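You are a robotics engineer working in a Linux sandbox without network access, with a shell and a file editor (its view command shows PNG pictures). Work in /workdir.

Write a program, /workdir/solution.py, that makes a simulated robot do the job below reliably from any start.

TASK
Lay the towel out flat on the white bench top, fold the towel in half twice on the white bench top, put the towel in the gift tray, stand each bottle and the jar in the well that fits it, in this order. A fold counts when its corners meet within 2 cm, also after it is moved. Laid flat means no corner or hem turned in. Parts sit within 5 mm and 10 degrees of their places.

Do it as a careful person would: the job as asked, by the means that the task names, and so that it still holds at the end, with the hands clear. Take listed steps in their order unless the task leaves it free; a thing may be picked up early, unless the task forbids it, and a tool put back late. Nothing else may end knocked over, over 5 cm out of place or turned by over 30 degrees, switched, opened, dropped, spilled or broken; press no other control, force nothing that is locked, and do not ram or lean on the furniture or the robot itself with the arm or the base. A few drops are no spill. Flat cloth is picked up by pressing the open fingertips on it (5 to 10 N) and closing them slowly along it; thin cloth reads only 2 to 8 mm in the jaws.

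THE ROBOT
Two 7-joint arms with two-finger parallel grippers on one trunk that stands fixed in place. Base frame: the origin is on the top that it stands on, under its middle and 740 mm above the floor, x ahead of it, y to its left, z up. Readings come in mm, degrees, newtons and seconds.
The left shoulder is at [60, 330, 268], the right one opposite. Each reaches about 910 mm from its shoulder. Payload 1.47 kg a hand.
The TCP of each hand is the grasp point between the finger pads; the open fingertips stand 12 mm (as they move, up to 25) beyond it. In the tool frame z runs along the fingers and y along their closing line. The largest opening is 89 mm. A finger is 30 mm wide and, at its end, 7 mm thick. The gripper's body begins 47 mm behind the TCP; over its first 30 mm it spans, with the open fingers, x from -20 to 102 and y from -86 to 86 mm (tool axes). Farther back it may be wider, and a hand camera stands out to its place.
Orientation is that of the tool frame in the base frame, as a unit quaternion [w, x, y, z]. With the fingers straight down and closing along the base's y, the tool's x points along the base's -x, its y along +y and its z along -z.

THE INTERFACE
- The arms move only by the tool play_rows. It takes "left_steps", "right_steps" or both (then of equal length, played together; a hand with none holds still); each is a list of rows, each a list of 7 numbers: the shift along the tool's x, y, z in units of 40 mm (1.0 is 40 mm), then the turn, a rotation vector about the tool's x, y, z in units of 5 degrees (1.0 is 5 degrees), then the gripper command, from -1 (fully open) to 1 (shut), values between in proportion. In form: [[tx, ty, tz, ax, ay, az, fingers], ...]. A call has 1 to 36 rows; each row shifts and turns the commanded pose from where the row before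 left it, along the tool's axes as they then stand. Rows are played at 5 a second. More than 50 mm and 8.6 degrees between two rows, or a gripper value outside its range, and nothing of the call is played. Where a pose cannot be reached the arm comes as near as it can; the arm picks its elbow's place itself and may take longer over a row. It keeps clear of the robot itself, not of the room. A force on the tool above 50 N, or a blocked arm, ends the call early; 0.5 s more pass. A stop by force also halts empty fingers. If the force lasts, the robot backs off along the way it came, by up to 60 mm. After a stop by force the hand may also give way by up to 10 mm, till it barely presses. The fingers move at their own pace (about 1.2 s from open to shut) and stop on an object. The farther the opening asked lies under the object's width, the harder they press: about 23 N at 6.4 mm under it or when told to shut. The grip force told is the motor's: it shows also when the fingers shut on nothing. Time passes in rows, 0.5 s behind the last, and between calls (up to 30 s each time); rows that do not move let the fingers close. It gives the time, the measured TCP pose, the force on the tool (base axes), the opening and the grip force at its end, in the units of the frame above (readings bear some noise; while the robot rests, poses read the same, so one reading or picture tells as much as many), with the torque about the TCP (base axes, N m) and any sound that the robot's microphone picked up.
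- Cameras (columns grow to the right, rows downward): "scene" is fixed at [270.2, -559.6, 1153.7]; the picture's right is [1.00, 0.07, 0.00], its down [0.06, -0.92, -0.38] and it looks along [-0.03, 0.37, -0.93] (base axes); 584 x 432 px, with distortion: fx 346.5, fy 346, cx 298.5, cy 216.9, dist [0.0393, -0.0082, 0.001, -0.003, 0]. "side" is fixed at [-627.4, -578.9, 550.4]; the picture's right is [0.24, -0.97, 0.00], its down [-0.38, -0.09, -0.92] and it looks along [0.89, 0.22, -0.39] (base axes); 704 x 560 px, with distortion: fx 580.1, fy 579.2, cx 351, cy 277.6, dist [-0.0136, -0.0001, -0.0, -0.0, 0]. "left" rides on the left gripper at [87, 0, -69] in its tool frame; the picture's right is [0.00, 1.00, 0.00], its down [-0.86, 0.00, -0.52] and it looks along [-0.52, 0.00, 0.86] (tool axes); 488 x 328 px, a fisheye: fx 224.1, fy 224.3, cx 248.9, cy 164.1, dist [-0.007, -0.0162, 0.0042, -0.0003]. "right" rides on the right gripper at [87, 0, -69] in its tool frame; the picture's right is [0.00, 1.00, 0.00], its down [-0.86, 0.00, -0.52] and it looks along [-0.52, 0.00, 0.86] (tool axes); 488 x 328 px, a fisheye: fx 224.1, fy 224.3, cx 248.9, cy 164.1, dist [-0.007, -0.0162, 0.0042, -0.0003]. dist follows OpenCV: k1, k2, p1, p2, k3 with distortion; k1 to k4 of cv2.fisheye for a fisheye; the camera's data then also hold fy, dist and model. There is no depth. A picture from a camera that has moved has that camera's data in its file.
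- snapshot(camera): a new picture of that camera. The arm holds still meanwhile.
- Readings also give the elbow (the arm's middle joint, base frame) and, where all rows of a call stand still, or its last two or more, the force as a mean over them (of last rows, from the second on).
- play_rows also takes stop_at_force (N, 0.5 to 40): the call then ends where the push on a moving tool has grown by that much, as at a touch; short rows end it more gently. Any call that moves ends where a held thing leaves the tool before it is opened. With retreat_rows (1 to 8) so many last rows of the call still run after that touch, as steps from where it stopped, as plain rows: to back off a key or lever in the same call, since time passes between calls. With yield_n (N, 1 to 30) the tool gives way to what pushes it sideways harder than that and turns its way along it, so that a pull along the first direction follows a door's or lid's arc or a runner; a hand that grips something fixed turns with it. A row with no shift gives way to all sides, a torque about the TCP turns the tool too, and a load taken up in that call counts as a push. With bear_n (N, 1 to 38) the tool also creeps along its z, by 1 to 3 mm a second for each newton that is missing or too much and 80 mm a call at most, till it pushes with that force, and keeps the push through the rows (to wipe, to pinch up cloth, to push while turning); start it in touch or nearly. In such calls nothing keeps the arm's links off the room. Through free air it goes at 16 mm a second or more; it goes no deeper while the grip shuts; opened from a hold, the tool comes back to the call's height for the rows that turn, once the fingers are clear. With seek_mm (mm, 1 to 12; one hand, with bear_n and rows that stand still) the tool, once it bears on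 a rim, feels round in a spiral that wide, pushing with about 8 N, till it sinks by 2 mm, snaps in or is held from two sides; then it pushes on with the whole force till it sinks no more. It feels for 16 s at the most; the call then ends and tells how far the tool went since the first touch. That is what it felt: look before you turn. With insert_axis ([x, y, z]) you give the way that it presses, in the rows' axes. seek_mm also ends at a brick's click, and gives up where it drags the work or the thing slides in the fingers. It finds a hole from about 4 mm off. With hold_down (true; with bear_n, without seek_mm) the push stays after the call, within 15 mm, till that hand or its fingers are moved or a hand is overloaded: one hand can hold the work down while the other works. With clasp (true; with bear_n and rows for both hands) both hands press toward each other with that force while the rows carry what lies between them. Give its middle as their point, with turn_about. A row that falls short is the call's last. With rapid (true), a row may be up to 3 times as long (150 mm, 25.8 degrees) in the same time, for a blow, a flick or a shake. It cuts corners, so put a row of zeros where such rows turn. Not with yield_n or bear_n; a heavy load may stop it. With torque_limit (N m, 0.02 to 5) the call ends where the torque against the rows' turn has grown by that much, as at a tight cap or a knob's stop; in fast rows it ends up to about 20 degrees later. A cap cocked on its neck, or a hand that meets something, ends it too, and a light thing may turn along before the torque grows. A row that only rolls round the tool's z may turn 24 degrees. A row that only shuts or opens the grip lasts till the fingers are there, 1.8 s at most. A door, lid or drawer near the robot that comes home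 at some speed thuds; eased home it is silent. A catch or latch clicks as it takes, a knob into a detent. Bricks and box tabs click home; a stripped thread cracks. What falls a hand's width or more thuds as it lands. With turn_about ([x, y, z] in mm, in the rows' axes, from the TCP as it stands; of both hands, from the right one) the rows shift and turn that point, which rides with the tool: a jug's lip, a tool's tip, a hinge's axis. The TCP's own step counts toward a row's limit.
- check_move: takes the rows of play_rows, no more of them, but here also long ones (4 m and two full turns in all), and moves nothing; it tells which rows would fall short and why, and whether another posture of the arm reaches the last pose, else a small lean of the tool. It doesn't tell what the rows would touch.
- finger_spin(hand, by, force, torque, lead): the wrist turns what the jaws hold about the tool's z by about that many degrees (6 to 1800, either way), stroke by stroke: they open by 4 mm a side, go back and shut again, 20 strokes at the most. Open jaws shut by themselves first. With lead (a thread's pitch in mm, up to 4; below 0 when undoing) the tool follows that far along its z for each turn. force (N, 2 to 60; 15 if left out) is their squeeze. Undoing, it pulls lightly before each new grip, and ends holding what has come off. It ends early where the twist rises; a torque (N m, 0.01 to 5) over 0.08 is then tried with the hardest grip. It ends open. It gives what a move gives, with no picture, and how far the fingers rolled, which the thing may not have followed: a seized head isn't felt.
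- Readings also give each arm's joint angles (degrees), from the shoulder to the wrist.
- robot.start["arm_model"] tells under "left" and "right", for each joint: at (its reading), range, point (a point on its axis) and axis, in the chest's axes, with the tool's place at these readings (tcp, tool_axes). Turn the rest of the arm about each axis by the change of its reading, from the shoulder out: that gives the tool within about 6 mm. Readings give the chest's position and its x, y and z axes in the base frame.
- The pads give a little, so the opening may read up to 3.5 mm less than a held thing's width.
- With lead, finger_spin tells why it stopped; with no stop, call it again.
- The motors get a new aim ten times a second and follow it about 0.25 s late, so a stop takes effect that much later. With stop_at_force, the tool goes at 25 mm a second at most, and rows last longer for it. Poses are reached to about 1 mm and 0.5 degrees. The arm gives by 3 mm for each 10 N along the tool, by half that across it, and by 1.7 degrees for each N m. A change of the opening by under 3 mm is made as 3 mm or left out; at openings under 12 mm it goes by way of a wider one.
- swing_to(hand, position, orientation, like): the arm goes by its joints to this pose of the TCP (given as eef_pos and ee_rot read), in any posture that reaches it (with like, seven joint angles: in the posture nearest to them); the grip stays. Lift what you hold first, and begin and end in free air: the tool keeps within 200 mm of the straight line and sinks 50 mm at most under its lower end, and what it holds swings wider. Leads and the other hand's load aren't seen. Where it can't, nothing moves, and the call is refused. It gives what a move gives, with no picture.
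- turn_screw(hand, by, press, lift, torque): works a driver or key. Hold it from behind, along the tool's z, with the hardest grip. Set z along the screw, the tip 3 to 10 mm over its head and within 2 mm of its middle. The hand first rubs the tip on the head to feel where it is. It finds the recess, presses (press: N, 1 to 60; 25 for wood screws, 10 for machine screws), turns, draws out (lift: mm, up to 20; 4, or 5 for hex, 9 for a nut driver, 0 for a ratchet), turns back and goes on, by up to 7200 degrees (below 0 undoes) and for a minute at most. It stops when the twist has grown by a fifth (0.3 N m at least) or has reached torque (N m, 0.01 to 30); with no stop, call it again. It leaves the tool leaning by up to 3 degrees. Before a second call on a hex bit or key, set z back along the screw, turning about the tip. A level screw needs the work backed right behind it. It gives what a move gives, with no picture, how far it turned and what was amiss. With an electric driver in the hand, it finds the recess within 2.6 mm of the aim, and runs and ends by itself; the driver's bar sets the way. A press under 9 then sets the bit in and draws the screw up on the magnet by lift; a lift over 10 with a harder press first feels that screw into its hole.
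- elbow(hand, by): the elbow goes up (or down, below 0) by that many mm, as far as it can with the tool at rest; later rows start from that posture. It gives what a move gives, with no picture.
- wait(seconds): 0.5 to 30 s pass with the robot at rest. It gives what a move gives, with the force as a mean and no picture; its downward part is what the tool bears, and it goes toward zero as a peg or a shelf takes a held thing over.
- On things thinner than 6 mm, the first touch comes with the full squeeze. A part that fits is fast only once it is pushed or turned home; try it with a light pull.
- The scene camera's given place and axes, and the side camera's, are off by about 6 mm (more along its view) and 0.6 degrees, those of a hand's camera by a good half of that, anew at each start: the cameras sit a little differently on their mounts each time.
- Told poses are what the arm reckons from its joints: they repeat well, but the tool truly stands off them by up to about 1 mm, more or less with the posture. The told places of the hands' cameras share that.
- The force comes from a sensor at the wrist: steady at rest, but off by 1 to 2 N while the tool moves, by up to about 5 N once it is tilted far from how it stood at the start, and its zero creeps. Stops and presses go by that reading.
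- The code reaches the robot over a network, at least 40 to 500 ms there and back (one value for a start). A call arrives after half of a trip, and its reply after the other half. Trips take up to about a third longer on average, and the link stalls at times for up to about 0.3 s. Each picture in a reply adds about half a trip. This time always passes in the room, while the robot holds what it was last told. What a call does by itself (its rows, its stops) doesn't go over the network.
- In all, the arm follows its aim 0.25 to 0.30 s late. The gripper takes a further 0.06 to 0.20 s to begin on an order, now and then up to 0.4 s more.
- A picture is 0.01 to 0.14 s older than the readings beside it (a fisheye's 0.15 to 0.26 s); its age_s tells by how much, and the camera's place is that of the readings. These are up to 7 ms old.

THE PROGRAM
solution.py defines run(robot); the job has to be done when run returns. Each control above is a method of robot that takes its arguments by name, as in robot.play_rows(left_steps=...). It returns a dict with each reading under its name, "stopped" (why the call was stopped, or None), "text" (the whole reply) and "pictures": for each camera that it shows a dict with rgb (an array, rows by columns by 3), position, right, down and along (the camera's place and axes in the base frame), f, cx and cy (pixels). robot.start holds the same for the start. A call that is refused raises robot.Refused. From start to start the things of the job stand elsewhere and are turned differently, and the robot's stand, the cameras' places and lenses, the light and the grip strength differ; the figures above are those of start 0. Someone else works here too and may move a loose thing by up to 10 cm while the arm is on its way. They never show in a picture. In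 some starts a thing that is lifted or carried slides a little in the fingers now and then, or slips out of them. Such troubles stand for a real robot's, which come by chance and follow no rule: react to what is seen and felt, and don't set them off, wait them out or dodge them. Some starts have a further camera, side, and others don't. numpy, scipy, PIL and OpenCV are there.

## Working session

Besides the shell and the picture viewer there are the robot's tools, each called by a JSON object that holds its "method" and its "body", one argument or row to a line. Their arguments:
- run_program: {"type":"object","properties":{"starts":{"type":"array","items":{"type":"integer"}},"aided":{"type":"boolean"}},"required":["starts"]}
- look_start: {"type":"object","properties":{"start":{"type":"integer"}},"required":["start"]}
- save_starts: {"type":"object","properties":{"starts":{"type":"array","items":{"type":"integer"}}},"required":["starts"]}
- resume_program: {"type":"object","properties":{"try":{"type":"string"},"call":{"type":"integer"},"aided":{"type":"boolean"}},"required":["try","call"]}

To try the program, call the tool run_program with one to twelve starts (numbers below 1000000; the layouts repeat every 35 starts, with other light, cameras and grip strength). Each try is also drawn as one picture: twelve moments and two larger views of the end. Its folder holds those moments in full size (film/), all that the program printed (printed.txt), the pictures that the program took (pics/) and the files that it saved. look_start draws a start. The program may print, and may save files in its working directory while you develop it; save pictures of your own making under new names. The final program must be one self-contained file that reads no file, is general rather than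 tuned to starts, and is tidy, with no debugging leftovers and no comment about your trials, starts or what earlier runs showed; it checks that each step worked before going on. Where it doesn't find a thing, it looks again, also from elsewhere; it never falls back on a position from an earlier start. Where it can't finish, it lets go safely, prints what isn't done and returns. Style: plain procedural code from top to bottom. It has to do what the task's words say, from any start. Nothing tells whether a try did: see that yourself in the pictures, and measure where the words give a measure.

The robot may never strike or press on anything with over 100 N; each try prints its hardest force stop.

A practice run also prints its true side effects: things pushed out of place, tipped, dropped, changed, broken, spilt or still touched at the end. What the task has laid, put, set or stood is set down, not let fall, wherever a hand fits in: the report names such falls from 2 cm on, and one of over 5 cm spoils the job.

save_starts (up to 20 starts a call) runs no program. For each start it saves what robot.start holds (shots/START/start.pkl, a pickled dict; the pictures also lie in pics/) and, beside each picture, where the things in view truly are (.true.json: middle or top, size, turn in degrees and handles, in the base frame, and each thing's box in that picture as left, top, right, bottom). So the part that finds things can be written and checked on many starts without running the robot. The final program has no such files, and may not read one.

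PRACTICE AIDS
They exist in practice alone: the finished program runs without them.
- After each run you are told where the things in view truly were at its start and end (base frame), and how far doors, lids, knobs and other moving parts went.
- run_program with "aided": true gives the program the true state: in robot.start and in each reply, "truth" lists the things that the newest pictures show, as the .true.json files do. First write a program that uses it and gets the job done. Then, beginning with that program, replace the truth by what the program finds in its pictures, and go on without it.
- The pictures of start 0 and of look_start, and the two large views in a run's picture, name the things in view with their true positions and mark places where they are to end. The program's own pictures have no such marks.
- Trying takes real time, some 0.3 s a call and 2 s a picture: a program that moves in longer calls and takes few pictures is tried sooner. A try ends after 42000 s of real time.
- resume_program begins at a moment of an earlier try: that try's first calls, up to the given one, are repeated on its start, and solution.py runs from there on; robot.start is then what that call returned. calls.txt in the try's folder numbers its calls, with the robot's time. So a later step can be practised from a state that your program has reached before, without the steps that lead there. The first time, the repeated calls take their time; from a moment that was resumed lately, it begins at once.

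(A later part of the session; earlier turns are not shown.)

View /workdir/view/a.png

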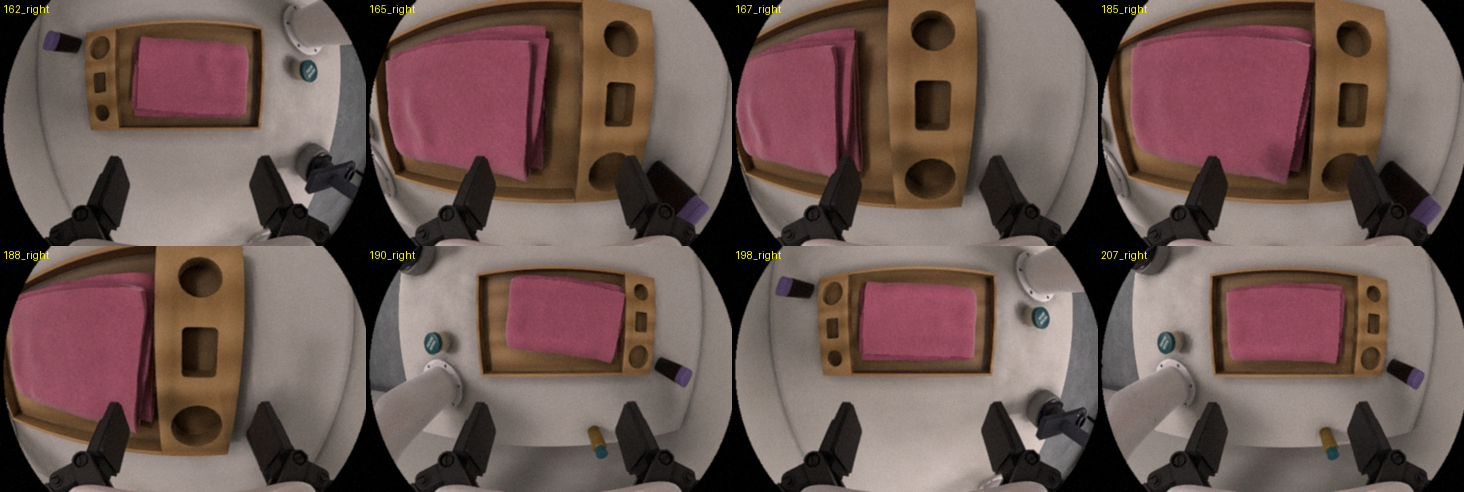

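```bash
cd /workdir; ls; wc -l src/*; cat src/p0_head.py src/p1_motion.py
```

```text
dev
pics
runs
shots
solution.py
src
start0
tools
view
   74 src/p0_head.py
  236 src/p1_motion.py
   88 src/p2_vision.py
  132 src/p3_towel_vision.py
  172 src/p4_things.py
  293 src/p5_flatten.py
  122 src/p6_fold.py
  178 src/p7_packet.py
  200 src/p8_containers.py
 1495 total
"""Lay a towel out flat, fold it twice, put it in the gift tray and stand two bottles and a jar in their wells.

Lengths are in mm and angles in degrees, in the base frame. A hand's pose is (x, y, z, yaw, pitch, roll): with pitch and
roll at zero the fingers point down and the tool's x, the side of its camera, points along yaw.
"""
import itertools

import cv2
import numpy as np
from scipy.optimize import least_squares
from scipy.spatial.transform import Rotation

HANDS = ("left", "right")
OTHER = {"left": "right", "right": "left"}
SIDE = {"left": 1, "right": -1}
SHOULDER = {"left": np.array([60.0, 330.0, 268.0]), "right": np.array([60.0, -330.0, 268.0])}
CAMERA_ON_TOOL = np.array([87.0, 0.0, -69.0])
WIDEST = 88.8
# Balls (x, y, z, radius in the tool frame) that enclose the fingers, the body, the wrist and the camera.
HAND_BALLS = np.array([[0, 22, 0, 24], [0, -22, 0, 24], [0, 42, -60, 40], [0, -42, -60, 40], [0, 0, -115, 56],
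                       [0, 0, -175, 52], [0, 0, -245, 62], [87, 0, -69, 33], [62, 0, -112, 25]], float)

BENCH_SIZE = (800.0, 1280.0)
BENCH_FROM_TRAY = (-40.0, 350.0)
TRAY_SHAPE = (350.0, 205.0, 1.0)
TRAY_HEIGHT, TRAY_FLOOR = 26.0, 5.0
TRAY_SIDE, RIM_INSIDE = 102.5, 96.5     # across the tray, from its middle to its rim's outer and inner faces
BAY_ALONG, BAY_END = -32.0, 105.0       # along the tray, from its middle to the towel bay's middle and far end
WELLS_ALONG, WELL_PLAY = 140.0, 2.0
# Shapes are (length, width, corner radius). The skirt is the cap's height; grip is where the TCP takes the container.
CONTAINERS = {
    "shampoo bottle": {"colour": "purple", "body": (38, 26, 3), "cap": (36, 24, 9), "height": 102, "skirt": 18, "grip": 74},
    "conditioner bottle": {"colour": "teal", "body": (32, 32, 16), "cap": (24, 24, 12), "height": 88, "skirt": 16, "grip": 56},
    "jar": {"colour": "teal", "body": (46, 46, 23), "cap": (46, 46, 23), "height": 46, "skirt": 12, "grip": 49}}
TOWEL_LONG, TOWEL_SHORT = 440.0, 272.0
TOWEL_DIAGONAL = float(np.hypot(TOWEL_LONG, TOWEL_SHORT))

# What the program knows so far: the robot, its newest readings, the openings asked for and the places found.
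known = {}


class Trouble(Exception):
    """A step that cannot be done."""


# ---------------------------------------------------------------- plane geometry

def wrap(angle):
    return (angle + 180) % 360 - 180


def unit(v):
    return v / (np.linalg.norm(v) + 1e-9)


def heading(v):
    return float(np.degrees(np.arctan2(v[1], v[0])))


def direction(angle):
    return np.array([np.cos(np.radians(angle)), np.sin(np.radians(angle))])


def to_base(frame, along, across):
    """A point given in a frame (x, y, angle), in the base frame."""
    return np.asarray(frame[:2]) + np.multiply.outer(along, direction(frame[2])) \
        + np.multiply.outer(across, direction(frame[2] + 90))


def to_frame(frame, points):
    d = np.asarray(points)[..., :2] - frame[:2]
    return d @ direction(frame[2]), d @ direction(frame[2] + 90)


# ---------------------------------------------------------------- moving the arms

def tool_axes(angles):
    yaw, pitch, roll = np.moveaxis(np.asarray(angles, float), -1, 0)
    return Rotation.from_euler("ZYX", np.stack([yaw, -pitch, roll + 180], -1), degrees=True).as_matrix()


def bearing(hand, point):
    return heading(np.asarray(point[:2]) - SHOULDER[hand][:2])


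def unwound(hand, point, yaw):
    """The value of this yaw that the wrist reaches without passing its end stop."""
    return bearing(hand, point) + wrap(yaw - bearing(hand, point))


def pose_of(hand):
    reading = known["reading"]
    w, x, y, z = reading[hand + "_ee_rot"]
    yaw, pitch, roll = Rotation.from_quat([x, y, z, w]).as_euler("ZYX", degrees=True)
    point = reading[hand + "_eef_pos"]
    by_joints = bearing(hand, point) + SIDE[hand] * reading[hand + "_joint angles"][6]
    return np.array([*point, by_joints + wrap(yaw - by_joints), -pitch, wrap(roll - 180)])


def gap_of(hand):
    return known["reading"][hand + "_finger_gap"]


def force_on(hand):
    reading = known["reading"]
    return np.array(reading.get(hand + "_mean force", reading[hand + "_contact_force"]))


def pose(point, z, yaw, pitch=0.0, roll=0.0):
    return np.array([point[0], point[1], z, yaw, pitch, roll], float)


def at_height(p, z):
    return np.array([p[0], p[1], z, *p[3:]])


def balls_at(poses):
    poses = np.atleast_2d(poses)
    return poses[:, None, :3] + np.einsum("nij,bj->nbi", tool_axes(poses[:, 3:]), HAND_BALLS[:, :3])


def arm_balls(hand, poses):
    """The centres of the hand's balls, followed by four along the forearm with the elbow up."""
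    balls = balls_at(poses)
    wrist = balls[:, 6] - SHOULDER[hand]
    outward = wrist * [1, 1, 0] / np.linalg.norm(wrist[:, :2], axis=1, keepdims=True)
    wrist = wrist - 76 * outward
    length = np.linalg.norm(wrist, axis=1, keepdims=True)
    rise = np.arcsin(wrist[:, 2:] / length) + np.arccos(np.clip((length - 34670 / length) / 595, -1, 1))
    elbow = 298 * (np.cos(rise) * outward + np.sin(rise) * [0, 0, 1])
    forearm = SHOULDER[hand] + elbow[:, None] + np.linspace(0, 1, 4)[:, None] * (wrist - elbow)[:, None]
    return np.concatenate([balls, forearm], axis=1)


def hand_clearance(left_poses, right_poses):
    radii = np.concatenate([HAND_BALLS[:, 3], np.full(4, 62.0)])
    apart = np.linalg.norm(arm_balls("left", left_poses)[:, :, None] - arm_balls("right", right_poses)[:, None], axis=-1)
    return (apart - radii[:, None] - radii).min()


def reach_margin(hand, poses):
    """How far these poses are inside the arm's reach and the wrist's range.

    Fingers that point away from the shoulder swing the elbow aside, and there is less room for that toward the mast.
    """
    poses = np.atleast_2d(poses)
    fingers = tool_axes(poses[:, 3:])[:, :, 2]
    flange = poses[:, :3] - 246.6 * fingers - SHOULDER[hand]
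    along = (flange * fingers).sum(1)
    wrist = np.hypot(along, np.linalg.norm(flange - along[:, None] * fingers, axis=1) - 76)
    outward = np.degrees(np.arctan2(flange[:, 1], flange[:, 0]))
    away, aside = ((fingers[:, :2] * direction(outward + turn).T).sum(1) for turn in (0, -90 * SIDE[hand]))
    return min((645 - wrist).min(), 3 * (wrist - 134).min(), (np.hypot(flange[:, 0], flange[:, 1]) - 140).min(),
               3 * (168 - abs(poses[:, 3] - outward)).min(), 300 * (0.35 + np.clip(aside, 0, 0.3) - away).min())


def room_margin(hand, poses):
    """How far the hand stays from the walls round the bench, the mast and the two arms' columns."""
    balls, radii = balls_at(poses), HAND_BALLS[:, 3]
    margin = (np.hypot(balls[..., 0], balls[..., 1]) - 70 - radii).min()
    if "bench" in known:
        along, across = to_frame(known["bench"], balls)
        margin = min(margin, (np.minimum(BENCH_SIZE[0] / 2 - along, BENCH_SIZE[1] / 2 + 150 - abs(across)) - radii).min())
    for arm in HANDS:
        thickness = np.where(balls[..., 2] < 130, 65, 75 if arm == hand else 115)
        margin = min(margin, (np.linalg.norm(balls[..., :2] - SHOULDER[arm][:2], axis=-1) - thickness - radii).min())
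    return margin


def in_rows(ways, step=45.0, turn=8.0):
    """Cut each hand's list of poses into rows of limited length; the hands pass their poses together."""
    count = max(len(way) for way in ways.values())
    ways = {hand: list(way) + [way[-1]] * (count - len(way)) for hand, way in ways.items()}
    rows = {hand: [] for hand in ways}
    for k in range(1, count):
        legs = {hand: way[k] - way[k - 1] for hand, way in ways.items()}
        n = max(int(np.ceil(max(np.linalg.norm(leg[:3]) / step, np.linalg.norm(leg[3:]) / turn, 1)))
                for leg in legs.values())
        for hand, leg in legs.items():
            rows[hand] += [ways[hand][k - 1] + leg * (i + 1) / n for i in range(n)]
    return {hand: np.array(r) for hand, r in rows.items()}


def with_start(start, ways):
    return {hand: [start[hand], *way] for hand, way in ways.items()}


def way_margin(ways):
    """The least margin along planned ways: to the limits of reach, to the room and between the hands."""
    rows = in_rows({hand: [way[0], *way] for hand, way in ways.items()}, 60, 15)
    margin = min(min(reach_margin(hand, r), room_margin(hand, r)) for hand, r in rows.items())
    return min(margin, hand_clearance(rows["left"], rows["right"]) - 15) if len(rows) == 2 else margin


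def as_steps(hand, poses, gaps):
    poses = np.vstack([pose_of(hand), poses])
    axes = tool_axes(poses[:, 3:])
    shifts = np.einsum("nji,nj->ni", axes[:-1], np.diff(poses[:, :3], axis=0)) / 40
    turns = Rotation.from_matrix(axes[:-1].transpose(0, 2, 1) @ axes[1:]).as_rotvec(degrees=True) / 5
    return np.column_stack([shifts, turns, np.clip(1 - 2 * np.asarray(gaps) / WIDEST, -1, 1)]).tolist()


def reachable(hand, poses):
    """Whether the robot itself finds that the hand can go through these poses from where it is."""
    rows = in_rows({hand: [pose_of(hand), *poses]}, 200, 40)[hand]
    steps = as_steps(hand, rows, np.full(len(rows), known["gap"][hand]))
    return "every row is in reach" in known["robot"].check_move(**{hand + "_steps": steps})["text"]


def play(rows, gaps=None, **options):
    """Play up to 36 poses for each hand, with an opening for each. Returns why it stopped early, or None."""
    count = len(next(iter(rows.values())))
    left, right = (rows.get(hand, pose_of(hand)) for hand in HANDS)
    if hand_clearance(left, right) < min(5, hand_clearance(pose_of("left"), pose_of("right")) - 2):
        raise Trouble("the hands would meet")
    gaps = {hand: np.broadcast_to((gaps or {}).get(hand, known["gap"][hand]), count) for hand in rows}
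    steps = {hand + "_steps": as_steps(hand, rows[hand], gaps[hand]) for hand in rows}
    known["reading"] = known["robot"].play_rows(**steps, **options)
    known["gap"].update({hand: g[-1] for hand, g in gaps.items()})
    fell_short = "out of reach" in known["reading"]["text"]
    return known["reading"]["stopped"] or ("a pose was out of reach" if fell_short else None)


def let_slip(stopped):
    return stopped is not None and "left the tool" in stopped


def move(ways, gaps=None, step=45.0, **options):
    """Move each hand in straight lines through its list of poses. Returns why it stopped early, or None."""
    rows = in_rows({hand: [pose_of(hand), *way] for hand, way in ways.items()}, step)
    while len(next(iter(rows.values()))):
        stopped = play({hand: r[:36] for hand, r in rows.items()}, gaps, **options)
        if stopped:
            return stopped
        rows = {hand: r[36:] for hand, r in rows.items()}
    return None


def go(ways, gaps=None, step=45.0):
    """Move through free air to the end, even if the fingers feel something leave them."""
    stopped = move(ways, gaps, step)
    for _ in range(3):
        if let_slip(stopped):
            stopped = move({hand: rest_of(way, pose_of(hand)) for hand, way in ways.items()}, gaps, step)
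    if stopped:
        raise Trouble("an arm was stopped: " + stopped)


def rest_of(way, now):
    """The poses of a way that still lie ahead."""
    for k in range(1, len(way)):
        a, b = way[k - 1][:3], way[k][:3]
        if np.linalg.norm(now[:3] - a) + np.linalg.norm(b - now[:3]) < np.linalg.norm(b - a) + 3:
            return way[k:]
    return way


def set_fingers(gaps, rows=3):
    play({hand: np.tile(pose_of(hand), (rows, 1)) for hand in gaps},
         {hand: np.linspace(known["gap"][hand], gap, rows + 1)[1:] for hand, gap in gaps.items()})


def way_between(hand, start, goal, height):
    """Up to a safe height, across, round the arm's own column if need be, and down to the goal."""
    if np.allclose(start, goal, atol=3):
        return [goal]
    column = SHOULDER[hand][:2]
    first, last = at_height(start, max(start[2], height)), at_height(goal, max(goal[2], height))
    middle = (first + last) / 2
    least = min(300, (np.linalg.norm(first[:2] - column) + np.linalg.norm(last[:2] - column)) / 2 + 40)
    if np.linalg.norm(middle[:2] - column) < least - 45:
        middle[:2] = column + least * direction((bearing(hand, first) + bearing(hand, last)) / 2)
    return [first, middle, last, goal]


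def parked(hand):
    """A pose as far out to the hand's own side as the walls allow."""
    poses = [pose(SHOULDER[hand][:2] + 290 * direction(a * SIDE[hand]), 380, 0) for a in (45, 30, 15, 0)]
    return next((p for p in poses if room_margin(hand, p) > 20), poses[-1])


def unwind(hand):
    """Bring an arm whose first and third joints have wound up against each other back to its plain posture."""
    reading, here = known["reading"], pose_of(hand)
    joints, outward = reading[hand + "_joint angles"], bearing(hand, here)
    plain = [-SIDE[hand] * outward, joints[1] * np.cos(np.radians(joints[2])), 0, joints[3], 0, joints[5],
             SIDE[hand] * (here[3] - outward)]
    try:
        known["reading"] = known["robot"].swing_to(hand=hand, position=list(reading[hand + "_eef_pos"]),
                                                   orientation=list(reading[hand + "_ee_rot"]), like=list(map(float, plain)))
    except known["robot"].Refused:
        pass


def travel(goals, gaps=None, height=170.0):
    """Bring the hands to their goals, or else aside, over everything on the bench and clear of each other."""
    start = {hand: pose_of(hand) for hand in HANDS}
    end = {hand: goals.get(hand, parked(hand)) for hand in HANDS}
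    stops = [dict(zip(HANDS, pair)) for pair in itertools.product(*((end[h], parked(h), start[h]) for h in HANDS))]
    needed = min(15, *(hand_clearance(stop["left"], stop["right"]) - 1 for stop in (start, end)))
    best = (-np.inf, None)
    for between in itertools.chain(*(itertools.permutations(stops[1:-1], n) for n in range(3))):
        route = [start, *between, end]
        legs = [{hand: way_between(hand, a[hand], b[hand], height) for hand in HANDS} for a, b in zip(route, route[1:])]
        best = max(best, (min(hand_clearance(*in_rows(with_start(a, leg)).values()) for a, leg in zip(route, legs)), legs),
                   key=lambda entry: entry[0])
        if best[0] >= needed:
            break
    for leg in best[1]:
        go(leg, gaps)
```

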